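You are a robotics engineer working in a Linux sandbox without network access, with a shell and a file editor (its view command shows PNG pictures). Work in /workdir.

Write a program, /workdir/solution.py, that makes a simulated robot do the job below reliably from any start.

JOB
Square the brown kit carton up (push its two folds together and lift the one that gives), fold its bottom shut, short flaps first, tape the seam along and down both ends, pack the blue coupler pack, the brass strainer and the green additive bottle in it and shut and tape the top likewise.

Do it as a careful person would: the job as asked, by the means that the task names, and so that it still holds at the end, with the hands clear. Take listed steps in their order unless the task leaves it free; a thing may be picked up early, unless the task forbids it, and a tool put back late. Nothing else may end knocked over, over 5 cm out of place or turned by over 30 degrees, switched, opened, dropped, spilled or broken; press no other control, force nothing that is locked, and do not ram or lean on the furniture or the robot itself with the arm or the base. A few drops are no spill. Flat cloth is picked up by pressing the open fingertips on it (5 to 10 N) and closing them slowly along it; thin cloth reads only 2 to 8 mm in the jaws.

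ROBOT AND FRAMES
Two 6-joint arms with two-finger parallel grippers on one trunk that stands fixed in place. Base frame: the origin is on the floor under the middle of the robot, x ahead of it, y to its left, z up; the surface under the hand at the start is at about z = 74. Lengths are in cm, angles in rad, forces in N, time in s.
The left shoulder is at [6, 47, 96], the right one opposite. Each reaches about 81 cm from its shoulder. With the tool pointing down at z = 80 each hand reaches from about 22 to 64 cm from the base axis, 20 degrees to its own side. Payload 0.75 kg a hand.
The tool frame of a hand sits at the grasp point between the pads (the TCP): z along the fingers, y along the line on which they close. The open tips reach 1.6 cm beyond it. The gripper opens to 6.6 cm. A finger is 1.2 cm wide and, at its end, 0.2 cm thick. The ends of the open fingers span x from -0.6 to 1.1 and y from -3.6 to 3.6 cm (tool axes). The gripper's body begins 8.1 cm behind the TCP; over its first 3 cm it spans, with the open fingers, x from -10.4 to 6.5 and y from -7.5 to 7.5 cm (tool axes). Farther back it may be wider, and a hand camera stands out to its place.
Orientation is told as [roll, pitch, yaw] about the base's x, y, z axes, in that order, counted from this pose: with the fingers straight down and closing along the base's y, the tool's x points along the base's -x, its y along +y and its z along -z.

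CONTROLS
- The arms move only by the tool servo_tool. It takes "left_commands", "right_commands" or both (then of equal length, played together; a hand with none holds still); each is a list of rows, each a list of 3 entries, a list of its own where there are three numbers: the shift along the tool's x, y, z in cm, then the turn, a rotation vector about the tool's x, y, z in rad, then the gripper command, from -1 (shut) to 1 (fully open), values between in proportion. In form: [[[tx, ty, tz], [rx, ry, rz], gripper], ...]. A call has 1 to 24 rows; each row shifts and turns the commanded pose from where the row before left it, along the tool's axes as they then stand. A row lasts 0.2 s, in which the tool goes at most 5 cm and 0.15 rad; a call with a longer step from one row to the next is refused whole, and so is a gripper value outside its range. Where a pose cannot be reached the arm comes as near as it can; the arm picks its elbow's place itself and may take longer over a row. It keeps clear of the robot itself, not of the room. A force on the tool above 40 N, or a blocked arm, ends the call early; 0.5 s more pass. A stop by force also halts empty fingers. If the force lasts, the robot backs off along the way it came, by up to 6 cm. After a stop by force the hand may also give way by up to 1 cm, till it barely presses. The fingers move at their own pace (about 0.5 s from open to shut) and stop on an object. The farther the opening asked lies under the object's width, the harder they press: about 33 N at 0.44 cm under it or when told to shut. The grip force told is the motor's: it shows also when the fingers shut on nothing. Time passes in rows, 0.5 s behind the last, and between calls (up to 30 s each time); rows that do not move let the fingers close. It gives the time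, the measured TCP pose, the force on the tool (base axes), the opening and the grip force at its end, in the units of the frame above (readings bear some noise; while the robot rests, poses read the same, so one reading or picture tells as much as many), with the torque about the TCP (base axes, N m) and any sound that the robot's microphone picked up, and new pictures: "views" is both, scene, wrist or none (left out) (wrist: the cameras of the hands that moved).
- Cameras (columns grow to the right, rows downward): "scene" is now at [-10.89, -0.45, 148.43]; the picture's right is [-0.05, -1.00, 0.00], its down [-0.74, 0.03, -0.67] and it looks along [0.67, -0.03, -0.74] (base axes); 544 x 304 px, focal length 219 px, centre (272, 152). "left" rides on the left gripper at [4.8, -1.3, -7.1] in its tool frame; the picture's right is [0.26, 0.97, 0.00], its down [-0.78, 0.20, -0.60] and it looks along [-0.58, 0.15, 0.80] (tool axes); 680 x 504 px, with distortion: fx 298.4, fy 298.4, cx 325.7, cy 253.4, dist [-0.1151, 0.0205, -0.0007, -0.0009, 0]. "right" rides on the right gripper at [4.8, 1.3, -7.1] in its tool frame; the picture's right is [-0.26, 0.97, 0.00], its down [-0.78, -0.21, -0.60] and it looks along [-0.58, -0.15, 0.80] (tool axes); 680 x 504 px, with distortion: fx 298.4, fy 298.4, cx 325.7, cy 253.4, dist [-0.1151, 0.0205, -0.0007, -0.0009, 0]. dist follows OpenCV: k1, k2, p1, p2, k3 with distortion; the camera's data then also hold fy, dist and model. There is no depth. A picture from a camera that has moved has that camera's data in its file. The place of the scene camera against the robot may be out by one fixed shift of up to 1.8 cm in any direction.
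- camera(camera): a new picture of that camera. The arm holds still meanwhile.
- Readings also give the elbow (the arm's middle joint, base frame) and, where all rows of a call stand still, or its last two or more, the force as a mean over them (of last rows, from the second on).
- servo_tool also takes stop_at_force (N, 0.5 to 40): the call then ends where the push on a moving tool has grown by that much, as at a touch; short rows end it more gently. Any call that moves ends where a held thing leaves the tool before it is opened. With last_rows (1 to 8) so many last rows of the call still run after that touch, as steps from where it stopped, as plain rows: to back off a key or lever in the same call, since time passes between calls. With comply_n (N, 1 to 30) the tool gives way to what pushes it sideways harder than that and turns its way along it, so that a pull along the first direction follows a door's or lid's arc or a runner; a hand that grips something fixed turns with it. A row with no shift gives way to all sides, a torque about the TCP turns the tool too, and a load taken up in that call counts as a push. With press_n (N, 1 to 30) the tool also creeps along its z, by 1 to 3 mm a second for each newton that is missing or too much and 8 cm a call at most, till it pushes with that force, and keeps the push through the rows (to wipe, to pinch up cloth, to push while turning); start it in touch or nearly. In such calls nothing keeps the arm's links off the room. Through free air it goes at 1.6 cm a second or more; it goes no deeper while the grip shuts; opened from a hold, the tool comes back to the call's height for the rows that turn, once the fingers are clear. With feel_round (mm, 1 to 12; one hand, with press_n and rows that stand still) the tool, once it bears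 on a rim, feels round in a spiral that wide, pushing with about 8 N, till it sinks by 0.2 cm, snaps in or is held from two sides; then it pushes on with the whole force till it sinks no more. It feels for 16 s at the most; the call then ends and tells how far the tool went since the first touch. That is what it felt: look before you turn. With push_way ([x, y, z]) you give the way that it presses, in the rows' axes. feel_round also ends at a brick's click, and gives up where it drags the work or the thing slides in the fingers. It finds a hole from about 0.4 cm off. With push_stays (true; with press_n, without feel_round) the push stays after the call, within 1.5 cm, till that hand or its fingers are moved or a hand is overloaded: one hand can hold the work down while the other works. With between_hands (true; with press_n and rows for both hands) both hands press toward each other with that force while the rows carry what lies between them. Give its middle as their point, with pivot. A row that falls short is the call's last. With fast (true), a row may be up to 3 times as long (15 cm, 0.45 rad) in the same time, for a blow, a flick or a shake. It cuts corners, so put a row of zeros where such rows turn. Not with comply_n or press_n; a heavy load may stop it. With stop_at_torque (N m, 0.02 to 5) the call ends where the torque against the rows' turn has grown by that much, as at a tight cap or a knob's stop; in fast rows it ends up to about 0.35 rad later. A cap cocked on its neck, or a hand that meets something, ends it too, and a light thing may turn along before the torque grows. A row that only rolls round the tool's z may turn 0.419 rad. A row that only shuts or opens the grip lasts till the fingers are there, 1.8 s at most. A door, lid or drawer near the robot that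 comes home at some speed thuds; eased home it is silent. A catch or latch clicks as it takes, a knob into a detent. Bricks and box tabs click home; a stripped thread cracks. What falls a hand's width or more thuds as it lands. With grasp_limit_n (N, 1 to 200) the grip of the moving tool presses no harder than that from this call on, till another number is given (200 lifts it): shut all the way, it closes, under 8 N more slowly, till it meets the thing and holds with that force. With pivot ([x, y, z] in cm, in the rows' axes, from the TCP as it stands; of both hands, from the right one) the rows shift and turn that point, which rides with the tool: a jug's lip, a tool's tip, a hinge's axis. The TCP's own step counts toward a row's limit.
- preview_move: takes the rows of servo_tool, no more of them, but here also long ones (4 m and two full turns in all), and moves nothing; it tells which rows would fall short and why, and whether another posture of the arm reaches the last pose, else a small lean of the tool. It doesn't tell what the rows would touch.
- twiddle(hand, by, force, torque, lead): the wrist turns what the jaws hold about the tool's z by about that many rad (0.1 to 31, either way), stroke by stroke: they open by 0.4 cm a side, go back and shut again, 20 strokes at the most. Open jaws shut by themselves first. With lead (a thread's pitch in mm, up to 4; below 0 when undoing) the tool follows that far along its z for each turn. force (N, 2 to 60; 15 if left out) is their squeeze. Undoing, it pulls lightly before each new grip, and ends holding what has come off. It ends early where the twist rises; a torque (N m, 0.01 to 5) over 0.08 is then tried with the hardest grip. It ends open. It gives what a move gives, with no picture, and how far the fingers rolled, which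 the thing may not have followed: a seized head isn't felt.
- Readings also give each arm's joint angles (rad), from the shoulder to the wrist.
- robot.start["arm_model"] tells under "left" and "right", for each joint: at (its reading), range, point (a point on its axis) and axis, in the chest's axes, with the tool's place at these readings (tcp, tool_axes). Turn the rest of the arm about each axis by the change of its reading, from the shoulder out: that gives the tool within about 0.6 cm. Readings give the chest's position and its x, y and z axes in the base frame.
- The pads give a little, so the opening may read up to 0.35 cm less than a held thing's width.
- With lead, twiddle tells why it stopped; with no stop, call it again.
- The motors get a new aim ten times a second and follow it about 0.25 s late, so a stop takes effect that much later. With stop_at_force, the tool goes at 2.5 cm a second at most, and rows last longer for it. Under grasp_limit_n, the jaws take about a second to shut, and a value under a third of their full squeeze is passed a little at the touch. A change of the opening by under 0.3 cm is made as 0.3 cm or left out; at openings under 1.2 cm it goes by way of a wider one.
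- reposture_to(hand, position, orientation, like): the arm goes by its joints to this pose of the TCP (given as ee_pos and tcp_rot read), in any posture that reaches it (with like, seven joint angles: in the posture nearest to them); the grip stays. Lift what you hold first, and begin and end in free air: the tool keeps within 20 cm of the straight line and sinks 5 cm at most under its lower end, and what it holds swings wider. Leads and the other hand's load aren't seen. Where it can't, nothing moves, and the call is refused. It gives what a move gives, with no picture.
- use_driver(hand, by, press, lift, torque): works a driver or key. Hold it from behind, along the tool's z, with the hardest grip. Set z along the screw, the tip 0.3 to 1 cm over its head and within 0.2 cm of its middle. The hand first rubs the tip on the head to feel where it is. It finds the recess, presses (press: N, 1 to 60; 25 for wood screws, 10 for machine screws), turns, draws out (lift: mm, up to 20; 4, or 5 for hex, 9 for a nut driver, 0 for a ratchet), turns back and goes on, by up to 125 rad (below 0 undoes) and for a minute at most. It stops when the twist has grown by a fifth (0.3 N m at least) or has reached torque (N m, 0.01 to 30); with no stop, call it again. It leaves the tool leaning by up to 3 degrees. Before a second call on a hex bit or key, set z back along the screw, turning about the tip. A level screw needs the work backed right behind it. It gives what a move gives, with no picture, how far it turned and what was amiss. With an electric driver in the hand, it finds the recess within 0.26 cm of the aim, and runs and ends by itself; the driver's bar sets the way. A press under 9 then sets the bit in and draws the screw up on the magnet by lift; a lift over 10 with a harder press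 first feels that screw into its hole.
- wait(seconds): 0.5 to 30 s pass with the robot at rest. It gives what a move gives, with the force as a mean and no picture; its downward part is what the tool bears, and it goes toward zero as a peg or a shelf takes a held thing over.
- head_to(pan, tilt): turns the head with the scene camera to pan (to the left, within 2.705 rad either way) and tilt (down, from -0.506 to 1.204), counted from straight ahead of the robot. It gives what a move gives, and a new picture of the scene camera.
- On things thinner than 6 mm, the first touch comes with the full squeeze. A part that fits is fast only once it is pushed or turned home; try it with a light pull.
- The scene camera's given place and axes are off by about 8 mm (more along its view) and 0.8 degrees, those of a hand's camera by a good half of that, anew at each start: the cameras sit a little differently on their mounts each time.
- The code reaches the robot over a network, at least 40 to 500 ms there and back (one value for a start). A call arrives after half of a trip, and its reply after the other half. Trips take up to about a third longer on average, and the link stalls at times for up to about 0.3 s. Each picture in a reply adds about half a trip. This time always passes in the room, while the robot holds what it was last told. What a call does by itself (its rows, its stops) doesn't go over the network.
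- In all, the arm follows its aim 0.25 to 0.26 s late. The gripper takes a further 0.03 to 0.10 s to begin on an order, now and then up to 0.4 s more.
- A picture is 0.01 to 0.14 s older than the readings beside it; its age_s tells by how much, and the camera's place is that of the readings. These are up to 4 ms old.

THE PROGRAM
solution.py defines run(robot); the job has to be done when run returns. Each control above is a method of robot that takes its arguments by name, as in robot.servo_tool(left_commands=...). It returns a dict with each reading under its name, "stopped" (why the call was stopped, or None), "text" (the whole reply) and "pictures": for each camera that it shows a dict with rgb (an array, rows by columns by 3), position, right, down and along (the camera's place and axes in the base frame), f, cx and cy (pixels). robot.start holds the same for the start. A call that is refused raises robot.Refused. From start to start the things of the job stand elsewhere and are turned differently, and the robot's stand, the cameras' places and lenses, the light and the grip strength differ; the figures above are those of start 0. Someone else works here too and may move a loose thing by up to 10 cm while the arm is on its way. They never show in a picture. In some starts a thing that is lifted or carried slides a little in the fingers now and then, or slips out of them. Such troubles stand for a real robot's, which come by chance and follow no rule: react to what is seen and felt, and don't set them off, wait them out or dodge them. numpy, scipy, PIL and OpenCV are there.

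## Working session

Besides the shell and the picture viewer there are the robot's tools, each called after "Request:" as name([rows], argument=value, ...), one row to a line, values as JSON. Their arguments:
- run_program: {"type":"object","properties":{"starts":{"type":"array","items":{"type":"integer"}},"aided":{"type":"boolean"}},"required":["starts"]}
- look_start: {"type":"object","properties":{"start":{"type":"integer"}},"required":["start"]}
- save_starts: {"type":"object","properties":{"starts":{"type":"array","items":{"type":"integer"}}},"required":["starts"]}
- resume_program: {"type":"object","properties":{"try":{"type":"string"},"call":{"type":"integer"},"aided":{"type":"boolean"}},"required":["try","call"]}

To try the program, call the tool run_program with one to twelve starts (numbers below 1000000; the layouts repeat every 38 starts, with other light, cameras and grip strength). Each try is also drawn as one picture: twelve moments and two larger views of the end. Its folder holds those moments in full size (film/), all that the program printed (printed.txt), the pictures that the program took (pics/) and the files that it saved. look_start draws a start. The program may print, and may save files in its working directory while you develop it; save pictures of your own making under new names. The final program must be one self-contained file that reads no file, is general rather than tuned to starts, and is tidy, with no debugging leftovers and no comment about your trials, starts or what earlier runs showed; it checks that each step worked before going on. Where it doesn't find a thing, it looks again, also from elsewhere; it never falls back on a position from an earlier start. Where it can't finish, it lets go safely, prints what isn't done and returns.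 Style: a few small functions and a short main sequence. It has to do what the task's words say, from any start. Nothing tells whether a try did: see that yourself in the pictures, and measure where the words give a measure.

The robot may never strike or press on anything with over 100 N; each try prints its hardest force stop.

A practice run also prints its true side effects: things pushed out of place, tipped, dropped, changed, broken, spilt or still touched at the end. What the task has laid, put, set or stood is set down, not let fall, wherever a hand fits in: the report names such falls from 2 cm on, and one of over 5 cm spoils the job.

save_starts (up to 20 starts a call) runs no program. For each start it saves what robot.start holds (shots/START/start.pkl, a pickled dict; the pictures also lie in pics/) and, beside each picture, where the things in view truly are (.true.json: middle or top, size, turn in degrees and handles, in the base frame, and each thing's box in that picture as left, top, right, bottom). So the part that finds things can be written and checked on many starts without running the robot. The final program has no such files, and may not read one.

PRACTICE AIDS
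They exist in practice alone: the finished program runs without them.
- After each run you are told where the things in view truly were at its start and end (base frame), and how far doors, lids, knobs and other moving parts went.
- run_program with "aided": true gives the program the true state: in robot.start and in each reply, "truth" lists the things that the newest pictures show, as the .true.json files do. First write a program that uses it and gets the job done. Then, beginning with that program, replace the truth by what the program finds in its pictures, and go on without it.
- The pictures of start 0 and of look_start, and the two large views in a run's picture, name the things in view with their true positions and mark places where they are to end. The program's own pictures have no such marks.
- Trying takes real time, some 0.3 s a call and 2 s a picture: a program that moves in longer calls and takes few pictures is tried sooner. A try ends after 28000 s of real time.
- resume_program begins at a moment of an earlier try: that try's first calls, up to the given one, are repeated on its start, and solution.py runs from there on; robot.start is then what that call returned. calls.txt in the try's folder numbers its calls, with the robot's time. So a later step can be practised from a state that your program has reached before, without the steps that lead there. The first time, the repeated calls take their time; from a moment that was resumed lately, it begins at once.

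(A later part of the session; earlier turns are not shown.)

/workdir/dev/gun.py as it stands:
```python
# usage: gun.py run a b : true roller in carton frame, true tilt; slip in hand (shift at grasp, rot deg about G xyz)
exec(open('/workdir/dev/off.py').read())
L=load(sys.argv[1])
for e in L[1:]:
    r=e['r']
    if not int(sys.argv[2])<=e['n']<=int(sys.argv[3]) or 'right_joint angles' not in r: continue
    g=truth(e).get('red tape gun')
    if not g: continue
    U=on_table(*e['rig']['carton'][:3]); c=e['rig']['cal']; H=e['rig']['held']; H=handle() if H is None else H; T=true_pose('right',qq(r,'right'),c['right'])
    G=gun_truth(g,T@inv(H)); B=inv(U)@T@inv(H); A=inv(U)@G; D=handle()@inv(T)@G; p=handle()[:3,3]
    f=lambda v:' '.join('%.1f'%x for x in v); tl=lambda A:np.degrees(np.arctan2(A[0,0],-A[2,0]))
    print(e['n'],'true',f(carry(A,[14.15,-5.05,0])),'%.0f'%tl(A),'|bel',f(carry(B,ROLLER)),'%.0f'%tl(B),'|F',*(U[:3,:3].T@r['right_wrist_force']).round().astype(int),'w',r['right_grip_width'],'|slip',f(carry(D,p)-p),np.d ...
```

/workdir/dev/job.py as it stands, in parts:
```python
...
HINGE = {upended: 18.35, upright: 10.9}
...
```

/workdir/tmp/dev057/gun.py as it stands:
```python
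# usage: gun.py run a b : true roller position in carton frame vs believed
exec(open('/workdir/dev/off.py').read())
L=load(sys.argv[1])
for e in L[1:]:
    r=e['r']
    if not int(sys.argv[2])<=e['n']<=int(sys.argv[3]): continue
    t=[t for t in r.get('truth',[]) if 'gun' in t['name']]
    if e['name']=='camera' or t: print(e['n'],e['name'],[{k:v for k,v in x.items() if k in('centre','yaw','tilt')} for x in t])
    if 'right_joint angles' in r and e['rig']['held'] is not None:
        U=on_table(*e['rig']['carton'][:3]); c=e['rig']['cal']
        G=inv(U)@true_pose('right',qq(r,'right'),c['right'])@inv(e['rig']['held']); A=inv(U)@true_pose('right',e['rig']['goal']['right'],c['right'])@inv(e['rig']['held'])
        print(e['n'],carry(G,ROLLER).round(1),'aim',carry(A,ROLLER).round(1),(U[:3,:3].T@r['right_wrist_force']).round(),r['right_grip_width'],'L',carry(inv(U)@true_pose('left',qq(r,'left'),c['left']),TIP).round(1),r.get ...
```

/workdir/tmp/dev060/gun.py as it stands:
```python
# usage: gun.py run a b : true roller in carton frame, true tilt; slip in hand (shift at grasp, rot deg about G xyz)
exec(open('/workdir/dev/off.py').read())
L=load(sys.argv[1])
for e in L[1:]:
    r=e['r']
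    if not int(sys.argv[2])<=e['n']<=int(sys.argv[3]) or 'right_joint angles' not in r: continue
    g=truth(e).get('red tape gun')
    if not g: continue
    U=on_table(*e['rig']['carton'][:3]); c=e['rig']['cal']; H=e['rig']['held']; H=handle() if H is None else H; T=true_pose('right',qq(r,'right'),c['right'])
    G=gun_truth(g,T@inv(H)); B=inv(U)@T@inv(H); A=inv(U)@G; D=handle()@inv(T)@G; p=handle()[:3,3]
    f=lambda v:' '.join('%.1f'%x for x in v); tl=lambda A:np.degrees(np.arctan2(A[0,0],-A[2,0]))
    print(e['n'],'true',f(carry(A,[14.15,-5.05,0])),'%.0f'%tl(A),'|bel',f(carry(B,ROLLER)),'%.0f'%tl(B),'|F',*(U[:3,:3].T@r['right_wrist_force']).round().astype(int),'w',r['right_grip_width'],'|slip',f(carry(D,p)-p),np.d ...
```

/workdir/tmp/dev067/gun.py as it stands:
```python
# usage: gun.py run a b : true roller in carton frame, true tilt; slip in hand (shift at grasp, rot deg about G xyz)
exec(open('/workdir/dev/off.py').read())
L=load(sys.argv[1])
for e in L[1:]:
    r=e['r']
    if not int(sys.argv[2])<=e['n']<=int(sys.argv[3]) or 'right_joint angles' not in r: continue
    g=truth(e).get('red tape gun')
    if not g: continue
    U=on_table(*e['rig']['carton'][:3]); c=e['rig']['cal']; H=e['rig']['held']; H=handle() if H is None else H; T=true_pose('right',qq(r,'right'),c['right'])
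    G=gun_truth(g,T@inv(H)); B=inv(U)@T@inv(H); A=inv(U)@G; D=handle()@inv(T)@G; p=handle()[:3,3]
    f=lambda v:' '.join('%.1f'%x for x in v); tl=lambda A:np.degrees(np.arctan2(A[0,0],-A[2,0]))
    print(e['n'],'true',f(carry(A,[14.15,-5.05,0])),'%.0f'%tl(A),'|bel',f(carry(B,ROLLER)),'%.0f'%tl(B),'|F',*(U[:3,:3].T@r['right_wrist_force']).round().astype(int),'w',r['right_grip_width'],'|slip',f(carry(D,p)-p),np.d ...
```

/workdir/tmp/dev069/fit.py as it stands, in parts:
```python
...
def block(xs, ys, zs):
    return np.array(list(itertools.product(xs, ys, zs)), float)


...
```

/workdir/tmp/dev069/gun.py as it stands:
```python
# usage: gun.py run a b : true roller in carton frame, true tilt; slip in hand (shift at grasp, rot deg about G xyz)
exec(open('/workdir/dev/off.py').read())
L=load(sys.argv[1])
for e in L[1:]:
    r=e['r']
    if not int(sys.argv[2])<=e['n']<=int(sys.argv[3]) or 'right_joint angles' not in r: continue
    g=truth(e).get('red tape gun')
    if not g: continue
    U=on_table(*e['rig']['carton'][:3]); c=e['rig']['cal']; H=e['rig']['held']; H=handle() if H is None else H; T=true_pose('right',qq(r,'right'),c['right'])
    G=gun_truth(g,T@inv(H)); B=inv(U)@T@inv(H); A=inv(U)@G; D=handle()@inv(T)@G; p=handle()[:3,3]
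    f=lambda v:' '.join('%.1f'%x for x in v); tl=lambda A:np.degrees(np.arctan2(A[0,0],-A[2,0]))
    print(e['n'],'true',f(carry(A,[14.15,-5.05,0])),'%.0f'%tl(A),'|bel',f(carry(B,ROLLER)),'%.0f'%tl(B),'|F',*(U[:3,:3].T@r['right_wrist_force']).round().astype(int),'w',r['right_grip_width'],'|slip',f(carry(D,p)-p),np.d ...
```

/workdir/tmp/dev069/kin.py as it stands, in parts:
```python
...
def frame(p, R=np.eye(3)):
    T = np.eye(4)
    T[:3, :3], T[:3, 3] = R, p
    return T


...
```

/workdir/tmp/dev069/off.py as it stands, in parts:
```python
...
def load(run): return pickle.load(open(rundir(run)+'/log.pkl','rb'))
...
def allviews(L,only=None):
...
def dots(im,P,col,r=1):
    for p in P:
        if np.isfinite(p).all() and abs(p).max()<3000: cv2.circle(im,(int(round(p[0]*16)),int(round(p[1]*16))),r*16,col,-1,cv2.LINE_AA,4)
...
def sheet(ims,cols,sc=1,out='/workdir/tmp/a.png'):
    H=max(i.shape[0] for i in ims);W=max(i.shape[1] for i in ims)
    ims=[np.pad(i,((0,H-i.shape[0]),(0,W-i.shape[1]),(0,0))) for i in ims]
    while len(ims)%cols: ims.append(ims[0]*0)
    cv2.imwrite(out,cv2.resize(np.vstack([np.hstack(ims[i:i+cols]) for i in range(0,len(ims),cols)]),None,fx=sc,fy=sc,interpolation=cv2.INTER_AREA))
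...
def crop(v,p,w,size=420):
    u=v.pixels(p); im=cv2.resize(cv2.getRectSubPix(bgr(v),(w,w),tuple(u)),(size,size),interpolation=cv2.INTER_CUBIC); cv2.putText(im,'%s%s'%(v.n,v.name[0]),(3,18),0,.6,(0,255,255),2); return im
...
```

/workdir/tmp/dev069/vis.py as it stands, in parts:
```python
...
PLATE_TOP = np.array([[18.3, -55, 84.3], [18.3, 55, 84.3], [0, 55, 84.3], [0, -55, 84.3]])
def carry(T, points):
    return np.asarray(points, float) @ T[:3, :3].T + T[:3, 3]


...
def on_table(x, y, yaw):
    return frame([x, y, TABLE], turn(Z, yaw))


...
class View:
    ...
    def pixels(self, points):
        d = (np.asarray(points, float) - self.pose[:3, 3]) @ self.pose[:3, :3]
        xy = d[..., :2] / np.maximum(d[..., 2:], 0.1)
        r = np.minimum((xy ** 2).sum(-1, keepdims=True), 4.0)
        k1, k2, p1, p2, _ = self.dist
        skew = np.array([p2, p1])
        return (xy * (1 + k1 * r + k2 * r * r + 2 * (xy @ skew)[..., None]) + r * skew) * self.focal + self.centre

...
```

Request:
run_program(starts=[54,39,42,47,49,50], aided=true)

```text
start 54: the program ran to its end; ended at 1142 s after 515 calls; force stops 0; side effects: none; picture: runs/070_start54/film.png
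truly, at the start (base frame, cm): brown kit carton middle [50.2, -11.0, 74.2], turned -88.0 degrees; blue coupler pack middle [35.2, 5.9, 75.7], turned -16.0 degrees; brown kit carton inside top [45.3, -11.1, 81.8], turned -88.0 degrees; brass strainer middle [51.6, 32.6, 75.2], turned -65.0 degrees; green additive bottle middle [57.0, 24.4, 77.9], turned -177.0 degrees; brown kit carton left bottom flap middle [41.1, -7.8, 74.8], turned to 0.0 degrees (shut 90.0, open 0.0); brown kit carton front bottom flap middle [40.8, -11.3, 74.2], turned to 0.0 degrees (shut 90.0, open 0.0); brown kit carton back bottom flap middle [41.4, -26.3, 75.1], turned to 0.0 degrees (shut 90.0, open 0.0); brown kit carton left wall middle [50.1, -7.5, 74.8], turned to 2.0 degrees (shut 90.0, open 0.0); brown kit carton back wall middle [50.7, -25.9, 75.1], turned to 178.0 degrees (shut 90.0, open 0.0)
truly, at the end (base frame, cm): brown kit carton middle [34.6, -8.7, 79.7], turned 155.0 degrees; blue coupler pack middle [41.2, -5.5, 76.4], turned -114.0 degrees; brown kit carton inside top [37.9, -1.7, 74.8], turned 155.0 degrees; brass strainer middle [33.0, -3.5, 75.8], turned -22.0 degrees; green additive bottle middle [56.4, 36.6, 75.6], turned -178.0 degrees; red tape gun middle [47.2, -44.3, 76.9], turned 7.0 degrees; brown kit carton front top flap middle [33.3, -11.3, 87.7], turned to -51.2 degrees (shut 90.0, open 0.0); brown kit carton back top flap middle [41.7, 7.8, 88.1], turned to -42.4 degrees (shut 90.0, open 0.0); brown kit carton left top flap middle [47.7, -6.4, 88.7], turned to -0.0 degrees (shut 90.0, open 0.0)
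truly, parts that move: brown kit carton left bottom flap turns from 90 (shut) to 0 (open) degrees: 0 at the start, 0 to 156.7 on the way, 89.9 at the end; brown kit carton front bottom flap turns from 90 (shut) to 0 (open) degrees: 0 at the start, -0.6 to 90.6 on the way, 90.1 at the end; brown kit carton back bottom flap turns from 90 (shut) to 0 (open) degrees: 0 at the start, -1.5 to 90.3 on the way, 90.2 at the end; brown kit carton left wall turns from 90 (shut) to 0 (open) degrees: 2 at the start, 2 to 135 on the way, 87.6 at the end; brown kit carton back wall turns from 90 (shut) to 0 (open) degrees: 178 at the start, 45 to 178 on the way, 92.4 at the end; brown kit carton back top flap turns from 90 (shut) to 0 (open) degrees: 0 at the start, -83.9 to 1.6 on the way, -42.4 at the end; brown kit carton right bottom flap turns from 90 (shut) to 0 (open) degrees: -0 at the start, -0 to 166.9 on the way, 89.9 at the end; brown kit carton front top flap turns from 90 (shut) to 0 (open) degrees: 0 at the start, -99.9 to 6.9 on the way, -51.2 at the end
[1@11] Trouble: the brass strainer has been moved.
  at 16 ['make_room:1020']
  STOP 32 row 6 (left hand): the held thing left the tool
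Trouble: the green additive bottle slipped out of the hand.
  at 34 ['make_room:1020']
[2@80] [3@119] [4@136]   STOP 145 row 1 (right hand): the held thing left the tool
  STOP 149 row 2 (left hand): the held thing left the tool
Trouble: the roller is caught.
  at 187 ['shut:1529', 'tape:1484', 'start_strip:1445']
Trouble: the tape does not cover the seam and both ends.
  at 283 []
[5@364] [6@382] [7@390] Trouble: the green additive bottle was not grasped.
  at 438 ['pack:1300']
Trouble: the green additive bottle was not grasped.
  at 460 ['pack:1300']
Trouble: the green additive bottle was not grasped.
  at 481 ['pack:1300']
Trouble: the hand finds no way to the green additive bottle.
  at 508 ['pack:1300', 'transfer:932']
GAVE UP
[-0.96  0.   -2.09] [-0.55  0.   -2.9 ] [  nan -0.25 -0.25 -0.25 -0.25  0.    0.    0.    0.    0.    0.    0.     nan -0.25 -0.25] [0.5 0.5 0.5] [  nan -0.25 -0.25  0.    0.    0.    0.    0.    0.    0.    0.    0.   -0.25 -0.25 -0.25] [0.75 0.75 0.75] [-1.05  0.   -2.74] [-0.25 -0.25 -0.25 -0.25 -0.25  0.    0.    0.    0.    0.    0.    0.   -0.25 -0.25 -0.25] [0.5 0.5 0.5]

start 39: the program ran to its end; ended at 1253 s after 600 calls; force stops 0; side effects: none; picture: runs/070_start39/film.png
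truly, at the start (base frame, cm): brown kit carton middle [46.5, -10.3, 74.2], turned -77.0 degrees; blue coupler pack middle [36.0, 28.2, 75.7], turned -98.0 degrees; brown kit carton inside top [41.7, -11.5, 81.8], turned -77.0 degrees; brass strainer middle [37.2, 15.6, 75.2], turned -108.0 degrees; green additive bottle middle [52.7, 14.4, 77.9], turned 85.0 degrees; brown kit carton left bottom flap middle [36.9, -9.0, 74.8], turned to 0.0 degrees (shut 90.0, open 0.0); brown kit carton front bottom flap middle [37.4, -12.5, 74.2], turned to 0.0 degrees (shut 90.0, open 0.0); brown kit carton left wall middle [45.7, -6.9, 74.8], turned to 2.0 degrees (shut 90.0, open 0.0); brown kit carton back bottom flap middle [40.8, -27.1, 75.1], turned to 0.0 degrees (shut 90.0, open 0.0); brown kit carton back wall middle [50.0, -24.9, 75.1], turned to 178.0 degrees (shut 90.0, open 0.0); brown kit carton left top flap middle [54.4, -4.8, 74.8], turned to 0.0 degrees (shut 90.0, open 0.0); brown kit carton front top flap middle [55.6, -8.2, 74.2], turned to 0.0 degrees (shut 90.0, open 0.0); brown kit carton back top flap middle [59.1, -22.7, 75.1], turned to 0.0 degrees (shut 90.0, open 0.0); leaflet middle [74.4, -14.7, 87.3], turned -88.0 degrees; red tape gun middle [41.4, -48.8, 76.9], turned 5.0 degrees
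truly, at the end (base frame, cm): brown kit carton middle [34.4, -11.9, 79.7], turned 153.0 degrees; blue coupler pack middle [40.7, -9.1, 76.4], turned -115.0 degrees; brown kit carton inside top [37.8, -5.0, 74.8], turned 153.0 degrees; brass strainer middle [32.4, -6.7, 75.8], turned 158.0 degrees; green additive bottle middle [37.8, -2.4, 78.3], turned 68.0 degrees; red tape gun middle [43.5, -49.4, 76.9], turned 6.0 degrees; brown kit carton front top flap middle [36.1, -8.5, 85.3], turned to 90.4 degrees (shut 90.0, open 0.0); brown kit carton left top flap middle [44.1, -8.4, 84.5], turned to 95.8 degrees (shut 90.0, open 0.0); brown kit carton left wall middle [47.5, -9.9, 79.7], turned to 87.4 degrees (shut 90.0, open 0.0)
truly, parts that move: brown kit carton left bottom flap turns from 90 (shut) to 0 (open) degrees: 0 at the start, 0 to 160.3 on the way, 89.7 at the end; brown kit carton front bottom flap turns from 90 (shut) to 0 (open) degrees: 0 at the start, 0 to 90.5 on the way, 90 at the end; brown kit carton left wall turns from 90 (shut) to 0 (open) degrees: 2 at the start, 2 to 135 on the way, 87.4 at the end; brown kit carton back bottom flap turns from 90 (shut) to 0 (open) degrees: 0 at the start, 0 to 90.4 on the way, 90 at the end; brown kit carton back wall turns from 90 (shut) to 0 (open) degrees: 178 at the start, 45 to 178 on the way, 92.6 at the end; brown kit carton left top flap turns from 90 (shut) to 0 (open) degrees: 0 at the start, 0 to 163.7 on the way, 95.8 at the end; brown kit carton front top flap turns from 90 (shut) to 0 (open) degrees: 0 at the start, -95.1 to 90.5 on the way, 90.4 at the end; brown kit carton back top flap turns from 90 (shut) to 0 (open) degrees: 0 at the start, -91.6 to 90.6 on the way, 90.6 at the end
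[1@11] [2@63] [3@99] [4@116]   STOP 125 row 4 (right hand): the held thing left the tool
[5@196] [6@214] [7@223] [8@286]   STOP 295 row 3 (right hand): the held thing left the tool
  STOP 298 row 1 (right hand): the held thing left the tool
  STOP 299 ght hand): the held thing left the tool
Trouble: the tape does not cover the seam and both ends.
  at 366 []
Trouble: the tape does not cover the seam and both ends.
  at 443 []
Trouble: the tape does not cover the seam and both ends.
  at 518 []
Trouble: the tape does not cover the seam and both ends.
  at 593 []
GAVE UP
[-0.21  0.   -3.78] [0. 0. 0. 0. 0. 0. 0. 0. 0. 0. 0. 0. 0. 0. 0.] [0. 0. 0.] [-0.7   0.   -3.69] [ 0.  0.  0.  0.  0.  0.  0.  0.  0.  0.  0.  0. nan nan nan] [0. 0. 0.] [ 0.    0.    0.    0.    0.    0.    0.    0.    0.    0.    0.   -0.25   nan   nan   nan] [0. 0. 0.] [-0.21  0.   -3.78] [ 0.    0.    0.    0.    0.    0.    0.    0.    0.    0.    0.   -0.25   nan   nan   nan] [0. 0. 0.] [ 0.    0.    0.    0.    0.    0.    0.    0.    0.    0.    0.   -0.25   nan   nan   nan] [0. 0. 0.] [-0.45  0.   -3.66] [ 0.    0.    0.    0.    0.    0.    0.    0.    0.    0.    0.   -0.25   nan   nan   nan] [0. 0. 0.] [ 0.    0.    0.    0.    0.    0.    0.    0.    0.    0.    0.   -0.25   nan   nan   nan] [0. 0. 0.] [-0.54  0.   -4.2 ] [ 0.    0.    0.    0.    0.    0.    0.    0.    0.    0.    0.   -0.25   nan   nan   nan] [0. 0. 0.]

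start 42: the program ran to its end; ended at 792 s after 395 calls; force stops 0; side effects: none; picture: runs/070_start42/film.png
truly, at the start (base frame, cm): brown kit carton middle [43.5, -0.7, 74.2], turned -81.0 degrees; blue coupler pack middle [39.6, 25.5, 75.7], turned -65.0 degrees; brown kit carton inside top [38.6, -1.5, 81.8], turned -81.0 degrees; brass strainer middle [52.9, 34.2, 75.2], turned 45.0 degrees; green additive bottle middle [52.1, 19.0, 77.9], turned 180.0 degrees; brown kit carton back bottom flap middle [36.5, -17.0, 75.1], turned to 0.0 degrees (shut 90.0, open 0.0); brown kit carton front bottom flap middle [34.2, -2.2, 74.2], turned to 0.0 degrees (shut 90.0, open 0.0); brown kit carton left bottom flap middle [34.0, 1.4, 74.8], turned to 0.0 degrees (shut 90.0, open 0.0); brown kit carton back wall middle [45.8, -15.5, 75.1], turned to 178.0 degrees (shut 90.0, open 0.0); brown kit carton left wall middle [42.9, 2.8, 74.8], turned to 2.0 degrees (shut 90.0, open 0.0); brown kit carton back top flap middle [55.1, -14.0, 75.1], turned to 0.0 degrees (shut 90.0, open 0.0); brown kit carton front top flap middle [52.7, 0.8, 74.2], turned to 0.0 degrees (shut 90.0, open 0.0); brown kit carton left top flap middle [51.8, 4.2, 74.8], turned to 0.0 degrees (shut 90.0, open 0.0)
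truly, at the end (base frame, cm): brown kit carton middle [35.3, -13.1, 79.7], turned 154.0 degrees; blue coupler pack middle [41.9, -9.1, 76.4], turned -115.0 degrees; brown kit carton inside top [38.7, -6.2, 74.8], turned 154.0 degrees; brass strainer middle [33.6, -6.8, 75.8], turned -23.0 degrees; green additive bottle middle [38.8, -2.2, 78.3], turned -116.0 degrees; red tape gun middle [51.4, -43.8, 76.9], turned 6.0 degrees; brown kit carton front top flap middle [37.0, -9.7, 85.3], turned to 90.4 degrees (shut 90.0, open 0.0); brown kit carton left top flap middle [45.0, -9.5, 84.4], turned to 98.0 degrees (shut 90.0, open 0.0); brown kit carton left wall middle [48.4, -11.1, 79.7], turned to 87.5 degrees (shut 90.0, open 0.0)
truly, parts that move: brown kit carton back bottom flap turns from 90 (shut) to 0 (open) degrees: 0 at the start, 0 to 90.4 on the way, 90 at the end; brown kit carton front bottom flap turns from 90 (shut) to 0 (open) degrees: 0 at the start, 0 to 90.4 on the way, 90 at the end; brown kit carton left bottom flap turns from 90 (shut) to 0 (open) degrees: 0 at the start, 0 to 159.8 on the way, 89.7 at the end; brown kit carton back wall turns from 90 (shut) to 0 (open) degrees: 178 at the start, 45 to 178 on the way, 92.5 at the end; brown kit carton left wall turns from 90 (shut) to 0 (open) degrees: 2 at the start, 2 to 135 on the way, 87.5 at the end; brown kit carton back top flap turns from 90 (shut) to 0 (open) degrees: 0 at the start, -96.8 to 90.5 on the way, 90.5 at the end; brown kit carton front top flap turns from 90 (shut) to 0 (open) degrees: 0 at the start, -103.3 to 90.5 on the way, 90.4 at the end; brown kit carton left top flap turns from 90 (shut) to 0 (open) degrees: 0 at the start, 0 to 164.5 on the way, 98 at the end
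[1@11] [2@67] [3@102] [4@119]   STOP 128 row 2 (left hand): the held thing left the tool
  STOP 131 row 1 (left hand): the held thing left the tool
  STOP 134 row 1 (left hand): the held thing left the tool
  STOP 136 ft hand): the held thing left the tool
[5@210] [6@228] [7@237] [8@307]   STOP 316 row 2 (left hand): the held thing left the tool
  STOP 320 row 1 (right hand): the held thing left the tool
  STOP 321 ght hand): the held thing left the tool
[end@395]
[ 0.21  0.   -2.68] [0.25 0.25 0.   0.   0.   0.   0.   0.   0.   0.   0.   0.   0.25 0.25 0.25] [-0.25 -0.25 -0.25] [-0.07  0.   -2.84] [0.   0.   0.   0.   0.   0.   0.   0.   0.   0.   0.   0.   0.   0.   0.25] [0. 0. 0.]

start 47: the program ran to its end; ended at 776 s after 379 calls; force stops 0; side effects: none; picture: runs/070_start47/film.png
truly, at the start (base frame, cm): brown kit carton middle [38.5, -9.7, 74.2], turned -72.0 degrees; blue coupler pack middle [43.6, 9.9, 75.7], turned 85.0 degrees; brown kit carton inside top [33.7, -11.2, 81.8], turned -72.0 degrees; brass strainer middle [29.8, 9.4, 75.2], turned -158.0 degrees; green additive bottle middle [47.5, 20.5, 77.9], turned 177.0 degrees; brown kit carton left bottom flap middle [28.8, -9.1, 74.8], turned to 0.0 degrees (shut 90.0, open 0.0); brown kit carton front bottom flap middle [29.5, -12.6, 74.2], turned to 0.0 degrees (shut 90.0, open 0.0); brown kit carton left wall middle [37.4, -6.4, 74.8], turned to 2.0 degrees (shut 90.0, open 0.0); brown kit carton back bottom flap middle [34.1, -26.8, 75.1], turned to 0.0 degrees (shut 90.0, open 0.0); brown kit carton back wall middle [43.1, -24.0, 75.1], turned to 178.0 degrees (shut 90.0, open 0.0); brown kit carton left top flap middle [46.0, -3.6, 74.8], turned to 0.0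 degrees (shut 90.0, open 0.0); brown kit carton front top flap middle [47.4, -6.8, 74.2], turned to 0.0 degrees (shut 90.0, open 0.0); brown kit carton back top flap middle [52.0, -21.1, 75.1], turned to 0.0 degrees (shut 90.0, open 0.0)
truly, at the end (base frame, cm): brown kit carton middle [34.9, -11.9, 79.7], turned 154.0 degrees; blue coupler pack middle [42.0, -8.2, 76.4], turned 67.0 degrees; brown kit carton inside top [38.3, -5.0, 74.8], turned 154.0 degrees; brass strainer middle [33.9, -6.6, 75.8], turned 156.0 degrees; green additive bottle middle [38.4, -2.1, 78.3], turned -116.0 degrees; red tape gun middle [42.1, -55.1, 76.9], turned 4.0 degrees; brown kit carton front top flap middle [36.6, -8.5, 85.3], turned to 90.3 degrees (shut 90.0, open 0.0); brown kit carton left top flap middle [44.5, -8.3, 84.7], turned to 93.6 degrees (shut 90.0, open 0.0); brown kit carton left wall middle [48.0, -9.8, 79.7], turned to 87.5 degrees (shut 90.0, open 0.0); leaflet middle [74.5, -31.4, 87.3], turned -108.0 degrees
truly, parts that move: brown kit carton left bottom flap turns from 90 (shut) to 0 (open) degrees: 0 at the start, 0 to 153.1 on the way, 89.7 at the end; brown kit carton front bottom flap turns from 90 (shut) to 0 (open) degrees: 0 at the start, 0 to 90.4 on the way, 90 at the end; brown kit carton left wall turns from 90 (shut) to 0 (open) degrees: 2 at the start, 2 to 135 on the way, 87.5 at the end; brown kit carton back bottom flap turns from 90 (shut) to 0 (open) degrees: 0 at the start, -0.7 to 90.3 on the way, 90 at the end; brown kit carton back wall turns from 90 (shut) to 0 (open) degrees: 178 at the start, 45 to 178 on the way, 92.5 at the end; brown kit carton left top flap turns from 90 (shut) to 0 (open) degrees: 0 at the start, 0 to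 164.2 on the way, 93.6 at the end; brown kit carton front top flap turns from 90 (shut) to 0 (open) degrees: 0 at the start, -99.8 to 90.4 on the way, 90.3 at the end; brown kit carton back top flap turns from 90 (shut) to 0 (open) degrees: 0 at the start, -89.8 to 90.4 on the way, 90.3 at the end
[1@11] [2@58] [3@95] [4@112]   STOP 121 row 2 (right hand): the held thing left the tool
  STOP 122 ght hand): the held thing left the tool
  STOP 124 row 1 (left hand): the held thing left the tool
  STOP 128 row 1 (left hand): the held thing left the tool
  STOP 129 ft hand): the held thing left the tool
  STOP 133 row 2 (left hand): the held thing left the tool
  STOP 137 row 1 (left hand): the held thing left the tool
[5@201] [6@219] [7@228] [8@296]   STOP 305 row 2 (left hand): the held thing left the tool
  STOP 308 row 1 (left hand): the held thing left the tool
  STOP 309 ft hand): the held thing left the tool
  STOP 310 ft hand): the held thing left the tool
[end@379]
[-0.47  0.   -0.14] [0. 0. 0. 0. 0. 0. 0. 0. 0. 0. 0. 0. 0. 0. 0.] [0.5  0.25 0.25] [ 0.23  0.   -2.4 ] [0.   0.   0.   0.   0.   0.   0.   0.   0.   0.   0.   0.   0.25 0.   0.  ] [0.5 0.5 0.5]

start 49: the program ran to its end; ended at 875 s after 376 calls; force stops 0; side effects: none; picture: runs/070_start49/film.png
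truly, at the start (base frame, cm): brown kit carton middle [42.3, -8.9, 74.2], turned -89.0 degrees; blue coupler pack middle [39.0, 12.6, 75.7], turned 75.0 degrees; brown kit carton inside top [37.4, -9.0, 81.8], turned -89.0 degrees; brass strainer middle [34.1, 25.1, 75.2], turned 104.0 degrees; green additive bottle middle [54.7, 11.5, 77.9], turned 18.0 degrees; brown kit carton left wall middle [42.3, -5.4, 74.8], turned to 2.0 degrees (shut 90.0, open 0.0); brown kit carton left bottom flap middle [33.3, -5.5, 74.8], turned to 0.0 degrees (shut 90.0, open 0.0); brown kit carton back bottom flap middle [33.2, -24.0, 75.1], turned to 0.0 degrees (shut 90.0, open 0.0); brown kit carton front bottom flap middle [33.0, -9.1, 74.2], turned to 0.0 degrees (shut 90.0, open 0.0); brown kit carton left top flap middle [51.3, -5.3, 74.8], turned to 0.0 degrees (shut 90.0, open 0.0); brown kit carton back wall middle [42.5, -23.9, 75.1], turned to 178.0 degrees (shut 90.0, open 0.0); brown kit carton front top flap middle [51.7, -8.8, 74.2], turned to 0.0 degrees (shut 90.0, open 0.0); brown kit carton back top flap middle [51.9, -23.8, 75.1], turned to 0.0 degrees (shut 90.0, open 0.0); red tape gun middle [46.4, -43.8, 76.9], turned 5.0 degrees
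truly, at the end (base frame, cm): brown kit carton middle [34.9, -12.2, 79.7], turned 151.0 degrees; blue coupler pack middle [41.9, -8.4, 76.4], turned 62.0 degrees; brown kit carton inside top [38.6, -5.5, 74.8], turned 151.0 degrees; brass strainer middle [33.5, -6.4, 75.8], turned 149.0 degrees; green additive bottle middle [38.4, -2.3, 78.2], turned 60.0 degrees; red tape gun middle [47.5, -43.6, 76.9], turned 5.0 degrees; brown kit carton front top flap middle [36.8, -8.9, 85.3], turned to 90.5 degrees (shut 90.0, open 0.0); brown kit carton left top flap middle [44.8, -9.0, 84.3], turned to 99.1 degrees (shut 90.0, open 0.0); brown kit carton left wall middle [48.1, -10.7, 79.7], turned to 87.4 degrees (shut 90.0, open 0.0)
truly, parts that move: brown kit carton left wall turns from 90 (shut) to 0 (open) degrees: 2 at the start, 2 to 135 on the way, 87.4 at the end; brown kit carton left bottom flap turns from 90 (shut) to 0 (open) degrees: 0 at the start, 0 to 163.7 on the way, 89.7 at the end; brown kit carton back bottom flap turns from 90 (shut) to 0 (open) degrees: 0 at the start, 0 to 90.7 on the way, 90 at the end; brown kit carton front bottom flap turns from 90 (shut) to 0 (open) degrees: 0 at the start, 0 to 90.7 on the way, 90 at the end; brown kit carton left top flap turns from 90 (shut) to 0 (open) degrees: 0 at the start, 0 to 164.1 on the way, 99.1 at the end; brown kit carton back wall turns from 90 (shut) to 0 (open) degrees: 178 at the start, 45 to 178 on the way, 92.6 at the end; brown kit carton front top flap turns from 90 (shut) to 0 (open) degrees: 0 at the start, -100.3 to 90.6 on the way, 90.5 at the end; brown kit carton back top flap turns from 90 (shut) to 0 (open) degrees: 0 at the start, -93 to 90.2 on the way, 90.2 at the end
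[1@11] Trouble: the brass strainer has been moved.
  at 16 ['make_room:1020']
[2@74] [3@109] [4@126]   STOP 135 row 3 (left hand): the held thing left the tool
[5@204] [6@222] [7@231] [8@299]   STOP 308 row 2 (left hand): the held thing left the tool
[end@376]
[ 0.01  0.   -3.95] [0.25 0.   0.   0.   0.   0.   0.   0.   0.   0.   0.   0.   0.25 0.25 0.25] [ 0.   -0.25 -0.25] [ 0.08  0.   -3.47] [0.   0.   0.   0.   0.   0.   0.   0.   0.   0.   0.   0.   0.25 0.   0.  ] [0. 0. 0.]

start 50: the program ran to its end; ended at 861 s after 365 calls; force stops 0; side effects: none; picture: runs/070_start50/film.png
truly, at the start (base frame, cm): blue coupler pack middle [53.9, 2.1, 75.7], turned 137.0 degrees; brown kit carton inside top [37.3, -19.6, 81.8], turned -107.0 degrees; brass strainer middle [43.9, -1.2, 75.2], turned 12.0 degrees; green additive bottle middle [36.3, 5.2, 77.9], turned -37.0 degrees; brown kit carton back wall middle [37.7, -35.4, 75.1], turned to 178.0 degrees (shut 90.0, open 0.0); brown kit carton back bottom flap middle [28.7, -32.7, 75.1], turned to 0.0 degrees (shut 90.0, open 0.0); brown kit carton back top flap middle [46.7, -38.1, 75.1], turned to 0.0 degrees (shut 90.0, open 0.0); brown kit carton front bottom flap middle [33.1, -18.3, 74.2], turned to 0.0 degrees (shut 90.0, open 0.0); brown kit carton left wall middle [43.1, -17.7, 74.8], turned to 2.0 degrees (shut 90.0, open 0.0); brown kit carton left bottom flap middle [34.4, -15.1, 74.8], turned to 0.0 degrees (shut 90.0, open 0.0); brown kit carton front top flap middle [51.0, -23.8, 74.2], turned to 0.0 degrees (shut 90.0, open 0.0); brown kit carton left top flap middle [51.7, -20.3, 74.8], turned to 0.0 degrees (shut 90.0, open 0.0); red tape gun middle [46.4, -58.8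, 76.9], turned 5.0 degrees; leaflet middle [72.1, -26.0, 87.3], turned -89.0 degrees
truly, at the end (base frame, cm): brown kit carton middle [34.0, -12.4, 79.7], turned 152.0 degrees; blue coupler pack middle [41.4, -8.4, 76.4], turned 63.0 degrees; brown kit carton inside top [37.6, -5.6, 74.8], turned 152.0 degrees; brass strainer middle [32.9, -6.8, 75.8], turned -25.0 degrees; green additive bottle middle [37.8, -2.2, 78.3], turned 63.0 degrees; red tape gun middle [46.9, -59.6, 76.9], turned 7.0 degrees; brown kit carton front top flap middle [35.8, -9.0, 85.3], turned to 90.4 degrees (shut 90.0, open 0.0); brown kit carton left top flap middle [43.9, -9.0, 84.7], turned to 93.4 degrees (shut 90.0, open 0.0); brown kit carton left wall middle [47.3, -10.7, 79.7], turned to 88.2 degrees (shut 90.0, open 0.0); leaflet middle [72.1, -26.0, 87.3], turned -89.0 degrees
truly, parts that move: brown kit carton back wall turns from 90 (shut) to 0 (open) degrees: 178 at the start, 45 to 178 on the way, 91.8 at the end; brown kit carton back bottom flap turns from 90 (shut) to 0 (open) degrees: 0 at the start, 0 to 90.6 on the way, 90 at the end; brown kit carton back top flap turns from 90 (shut) to 0 (open) degrees: 0 at the start, -95.4 to 90.4 on the way, 90.4 at the end; brown kit carton front bottom flap turns from 90 (shut) to 0 (open) degrees: 0 at the start, 0 to 90.6 on the way, 90 at the end; brown kit carton left wall turns from 90 (shut) to 0 (open) degrees: 2 at the start, 2 to 135 on the way, 88.2 at the end; brown kit carton left bottom flap turns from 90 (shut) to 0 (open) degrees: 0 at the start, -0.1 to 164.5 on the way, 89.7 at the end; brown kit carton front top flap turns from 90 (shut) to 0 (open) degrees: 0 at the start, -99.7 to 90.5 on the way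, 90.4 at the end; brown kit carton left top flap turns from 90 (shut) to 0 (open) degrees: 0 at the start, -0.1 to 161.3 on the way, 93.4 at the end
[1@11] [2@61] [3@95] [4@112] [5@193] [6@211] [7@220] [8@287]   STOP 296 row 4 (right hand): the held thing left the tool
[end@365]
[ 0.32  0.   -3.68] [0. 0. 0. 0. 0. 0. 0. 0. 0. 0. 0. 0. 0. 0. 0.] [-0.25 -0.25 -0.25] [ 0.11  0.   -3.36] [0.25 0.25 0.25 0.   0.   0.   0.   0.   0.   0.   0.   0.   0.   0.   0.  ] [0. 0. 0.]
```

```bash
cd /workdir && python3 - <<'E'
exec(open('/workdir/dev/off.py').read())
ims=[]
for run,ns in(('70.39',range(360,367)),('70.54',range(170,210)),('70.54',range(278,284))):
    L=load(run)
    for v in allviews(L,ns):
        if v.name!='scene': continue
        st=v.rig; U=on_table(*st['carton'][:3]); S=U@frame((HINGE[globals()[st['shape']]]+.55)*Z); w=int(v.focal[0]*.6); c=carry(S,[0,0,-3]); im=crop(v,c,w)
        P=np.vstack([block(np.linspace(-10.2, 10.2, 12), [0], [0]),block([-11.4],[0],(-1.6,-2.8,-4))]); dots(im,(v.pixels(carry(S,P))-v.pixels(c))*420/w+209.5,(0,255,0),1)
        dots(im,(v.pixels(np.linspace(*PLATE_TOP[:2],60))-v.pixels(c))*420/w+209.5,(0,0,255),1); ims.append(im)
print(len(ims)); sheet(ims[-8:],4,.8)
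E
python3 dev/gun.py 70.54 176 192
```

```text
10
176 true 16.1 3.1 20.1 3 |bel 15.9 0.1 20.2 0 |F -3 -5 -8 w 2.17 |slip -0.2 -0.9 -0.2 [-4  9  0] 
178 true 14.1 1.3 12.8 -3 |bel 14.8 0.0 13.9 -3 |F -4 -6 -6 w 2.17 |slip -0.3 -0.8 -0.5 [-1  9  0] 
179 true 12.9 1.2 11.9 -3 |bel 13.6 -0.0 13.2 -3 |F 4 7 -3 w 2.17 |slip -0.2 -0.7 -0.5 [0 9 0] 
180 true 12.2 1.1 12.2 -1 |bel 12.0 -0.1 13.7 -4 |F 9 6 -4 w 2.23 |slip -0.2 -0.8 -0.5 [0 9 3] 
181 true 12.1 1.3 12.3 -0 |bel 11.3 0.0 13.9 -5 |F 8 4 -5 w 2.26 |slip -0.2 -0.8 -0.5 [1 9 5] 
182 true 12.0 0.9 12.2 1 |bel 10.7 0.1 13.9 -6 |F 10 4 -4 w 2.35 |slip -0.2 -0.9 -0.4 [-1  8  7] 
183 true 11.8 1.2 14.8 1 |bel 10.5 0.4 16.5 -6 |F 3 -6 -7 w 2.32 |slip -0.1 -0.9 -0.4 [-3  9  7] rip
184 true 11.8 1.2 17.2 1 |bel 10.5 0.5 19.0 -6 |F 3 -5 -8 w 2.32 |slip -0.1 -0.9 -0.4 [-3  8  7] rip, rip
185 true 12.5 1.5 18.0 -2 |bel 13.0 0.2 19.4 -3 |F -5 -5 -8 w 2.17 |slip -0.1 -0.7 -0.4 [2 9 1] 
186 true 10.5 1.1 20.1 8 |bel 10.6 -0.1 21.4 8 |F 6 6 0 w 2.17 |slip -0.2 -0.7 -0.4 [0 9 1] 
187 true 11.3 0.4 18.8 13 |bel 10.9 -0.5 20.2 11 |F 5 3 -1 w 2.2 |slip -0.1 -0.7 -0.4 [-2  9  2] rip, rip
188 true 10.7 0.4 18.7 12 |bel 10.5 -0.5 20.1 10 |F 3 1 -2 w 2.2 |slip -0.2 -0.7 -0.4 [-1  9  2] 
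189 true 9.7 0.4 18.6 10 |bel 10.0 -0.5 20.0 10 |F 0 0 -4 w 2.17 |slip -0.1 -0.7 -0.4 [-1  9  0] 
190 true 10.3 1.3 20.0 11 |bel 10.5 0.3 21.4 11 |F -2 -5 -8 w 2.17 |slip -0.1 -0.7 -0.4 [-2  9  0] 
191 true 27.4 -26.0 20.9 11 |bel 27.2 -27.6 22.3 10 |F -4 -1 -7 w 2.17 |slip -0.2 -0.2 -0.8 [2 9 0] snap
192 true 26.6 -4.6 32.6 -140 |bel 27.2 -7.3 32.7 -150 |F 1 0 -2 w 2.17 |slip 1.3 0.1 0.2 [1 8 1] 
```

View /workdir/tmp/a.png

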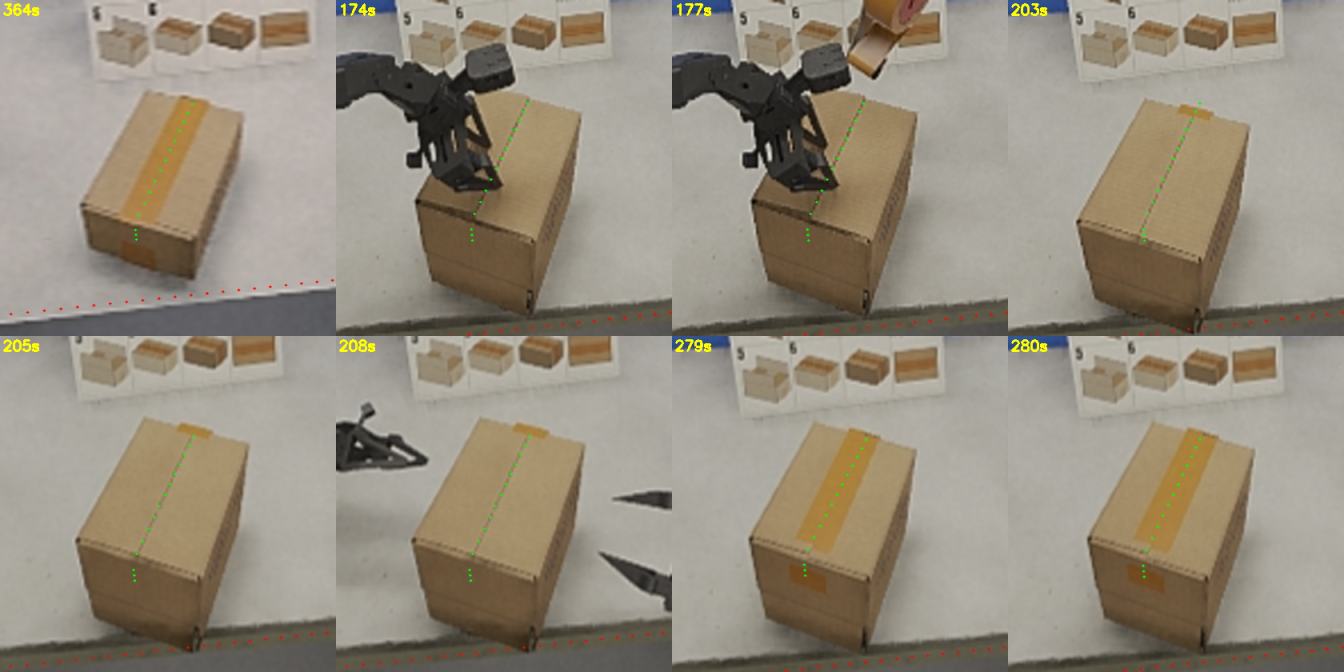

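```bash
cd /workdir && python3 dev/gun.py 70.39 338 354; echo; python3 dev/gun.py 70.54 257 268; echo; python3 dev/gun.py 70.50 341 349
```

```text
338 true 4.9 0.0 12.6 9 |bel 4.7 0.1 13.0 9 |F 2 3 6 w 2.19 |slip -0.5 0.3 -0.6 [-2 10  0] 
339 true 4.9 -0.0 12.6 9 |bel 4.7 0.1 13.0 9 |F 3 3 4 w 2.19 |slip -0.5 0.2 -0.6 [-2 10  0] 
340 true -0.6 -0.1 12.6 15 |bel -0.9 0.0 13.0 16 |F 1 4 6 w 2.19 |slip -0.4 0.3 -0.4 [-1 10 -1] rip, rip
341 true -5.3 -0.2 12.6 30 |bel -5.9 0.1 12.9 31 |F 2 -2 3 w 2.19 |slip -0.4 0.5 -0.2 [ 0 10  0] rip, rip
342 true -10.2 -0.5 12.7 46 |bel -11.0 -0.1 12.7 46 |F 3 -4 1 w 2.19 |slip -0.3 0.6 -0.0 [ 1 10  0] rip
343 true -11.4 -0.4 13.0 47 |bel -12.1 -0.0 13.1 48 |F 3 -4 -5 w 2.19 |slip -0.2 0.6 -0.1 [ 1 10 -1] 
344 true -12.5 -0.4 10.4 59 |bel -13.1 -0.1 10.4 60 |F -3 2 -4 w 2.19 |slip -0.3 0.6 0.0 [ 0 11 -1] 
345 true -12.4 -0.7 8.6 54 |bel -12.1 -0.3 9.8 61 |F -9 5 -4 w 2.28 |slip -0.1 0.7 -0.0 [ 0 10 -6] 
346 true -12.5 -0.7 8.4 54 |bel -11.8 -0.3 9.9 61 |F -12 3 -5 w 2.32 |slip -0.1 0.7 -0.0 [ 0 10 -7] 
347 true -12.5 -0.7 8.4 54 |bel -11.8 -0.3 10.0 61 |F -12 2 -6 w 2.34 |slip -0.1 0.6 -0.0 [ 0 10 -8] 
348 true -12.5 -0.7 5.2 53 |bel -11.6 -0.3 6.9 61 |F -10 0 -2 w 2.36 |slip -0.1 0.7 -0.1 [ 2 10 -8] 
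349 true -12.5 -0.8 4.7 44 |bel -11.4 -0.3 6.2 52 |F -7 5 -7 w 2.36 |slip -0.2 0.8 -0.0 [ 1 10 -8] snap
350 true -16.6 -0.1 6.5 43 |bel -15.8 0.1 7.9 50 |F 4 -4 -3 w 2.34 |slip -0.1 0.7 0.1 [ 1 11 -7] 
351 true 0.9 -26.9 21.0 25 |bel 1.2 -27.0 22.2 30 |F -1 3 -2 w 2.26 |slip 0.3 1.0 -0.4 [ 0 11 -6] 
352 true 0.9 -27.0 20.9 24 |bel 1.2 -27.2 22.1 30 |F -1 3 -3 w 2.26 |slip 0.3 1.0 -0.5 [ 1 11 -6] 
353 true 0.9 -27.0 20.9 24 |bel 1.2 -27.2 22.1 30 |F -1 3 -2 w 2.28 |slip 0.3 1.0 -0.5 [ 1 11 -6] 
354 true -7.5 -4.8 26.2 -85 |bel -7.0 -5.9 25.4 -82 |F 1 0 -2 w 2.19 |slip 0.2 -0.7 -0.5 [ 1  9 -1] 

257 true -13.4 0.4 16.3 58 |bel -13.9 -0.1 17.2 60 |F -6 3 -4 w 2.17 |slip 0.1 -0.2 0.0 [ 1 11 -1] 
258 true -13.3 0.3 14.9 54 |bel -12.4 -0.2 17.2 60 |F -12 6 -4 w 2.32 |slip 0.0 -0.2 0.0 [ 1 11 -7] snap, rip
259 true -13.4 0.3 11.8 53 |bel -12.4 -0.2 14.2 60 |F -7 1 -1 w 2.32 |slip 0.0 -0.2 0.0 [ 1 11 -7] 
260 true -13.4 0.3 11.6 53 |bel -12.4 -0.2 14.0 60 |F -6 -2 -3 w 2.32 |slip 0.0 -0.2 0.0 [ 1 10 -8] 
261 true -13.0 0.2 11.7 54 |bel -12.1 -0.2 14.1 61 |F -10 -1 -3 w 2.35 |slip 0.1 -0.2 -0.0 [ 2 10 -7] 
262 true -12.9 -0.0 11.6 45 |bel -11.7 -0.3 13.9 52 |F -7 4 -5 w 2.35 |slip 0.1 -0.2 0.0 [ 1 10 -7] 
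263 true -13.4 0.3 12.3 38 |bel -11.9 0.0 14.7 45 |F -8 5 -3 w 2.35 |slip 0.3 -0.4 -0.1 [ 1 10 -7] 
264 true -14.0 0.3 12.9 31 |bel -12.1 0.2 15.1 39 |F -8 5 -1 w 2.35 |slip 0.3 -0.4 -0.1 [ 1  9 -7] 
265 true -13.6 0.3 13.5 31 |bel -11.7 -0.1 15.7 39 |F -2 0 -6 w 2.35 |slip 0.2 -0.4 -0.1 [ 1 10 -8] snap
266 true -16.9 0.5 14.8 33 |bel -15.9 -0.0 16.6 37 |F 3 -4 -6 w 2.26 |slip 0.3 -0.4 -0.1 [ 1 11 -5] 
267 true 0.8 -25.7 20.6 25 |bel 1.6 -26.6 22.4 30 |F -1 2 -2 w 2.26 |slip 0.6 -0.1 -0.4 [ 0 11 -5] 
268 true 1.0 -25.8 20.6 26 |bel 1.6 -26.7 22.4 30 |F -1 3 -2 w 2.26 |slip 0.6 -0.1 -0.4 [ 0 11 -4] 

341 true -11.9 -0.1 13.3 48 |bel -12.3 -0.2 13.2 48 |F 3 -5 -5 w 2.19 |slip 0.0 0.3 -0.1 [ 0 10  0] 
342 true -12.9 -0.1 10.5 60 |bel -13.3 -0.1 10.4 60 |F -2 3 -5 w 2.19 |slip 0.1 0.1 -0.1 [ 0 10  0] 
343 true -12.5 -0.4 9.1 58 |bel -12.1 -0.3 9.9 61 |F -8 4 -6 w 2.25 |slip 0.1 0.2 -0.1 [ 1 10 -4] rip
344 true -12.4 -0.3 6.1 57 |bel -11.9 -0.2 7.0 61 |F -5 -1 -3 w 2.28 |slip 0.2 0.2 -0.1 [ 0 10 -4] rip
345 true -12.4 -0.4 5.5 47 |bel -11.5 -0.3 6.5 52 |F -7 5 -6 w 2.28 |slip 0.1 0.3 -0.1 [ 0 10 -5] snap, rip
346 true -12.4 -0.5 5.7 40 |bel -11.5 -0.4 6.5 45 |F -7 7 -5 w 2.28 |slip 0.1 0.3 -0.0 [-1 10 -5] snap
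347 true -17.0 0.0 7.4 38 |bel -16.0 -0.1 8.1 43 |F 4 -4 -5 w 2.28 |slip 0.0 0.3 -0.1 [ 0 10 -5] 
348 true -0.0 -27.1 21.8 26 |bel 1.2 -27.1 22.2 30 |F -1 3 -1 w 2.28 |slip -0.0 0.2 0.1 [-1 10 -4] 
349 true -0.2 -27.2 21.6 25 |bel 1.2 -27.2 22.1 30 |F -1 3 -3 w 2.28 |slip -0.0 0.3 0.1 [ 0 10 -5] 
```

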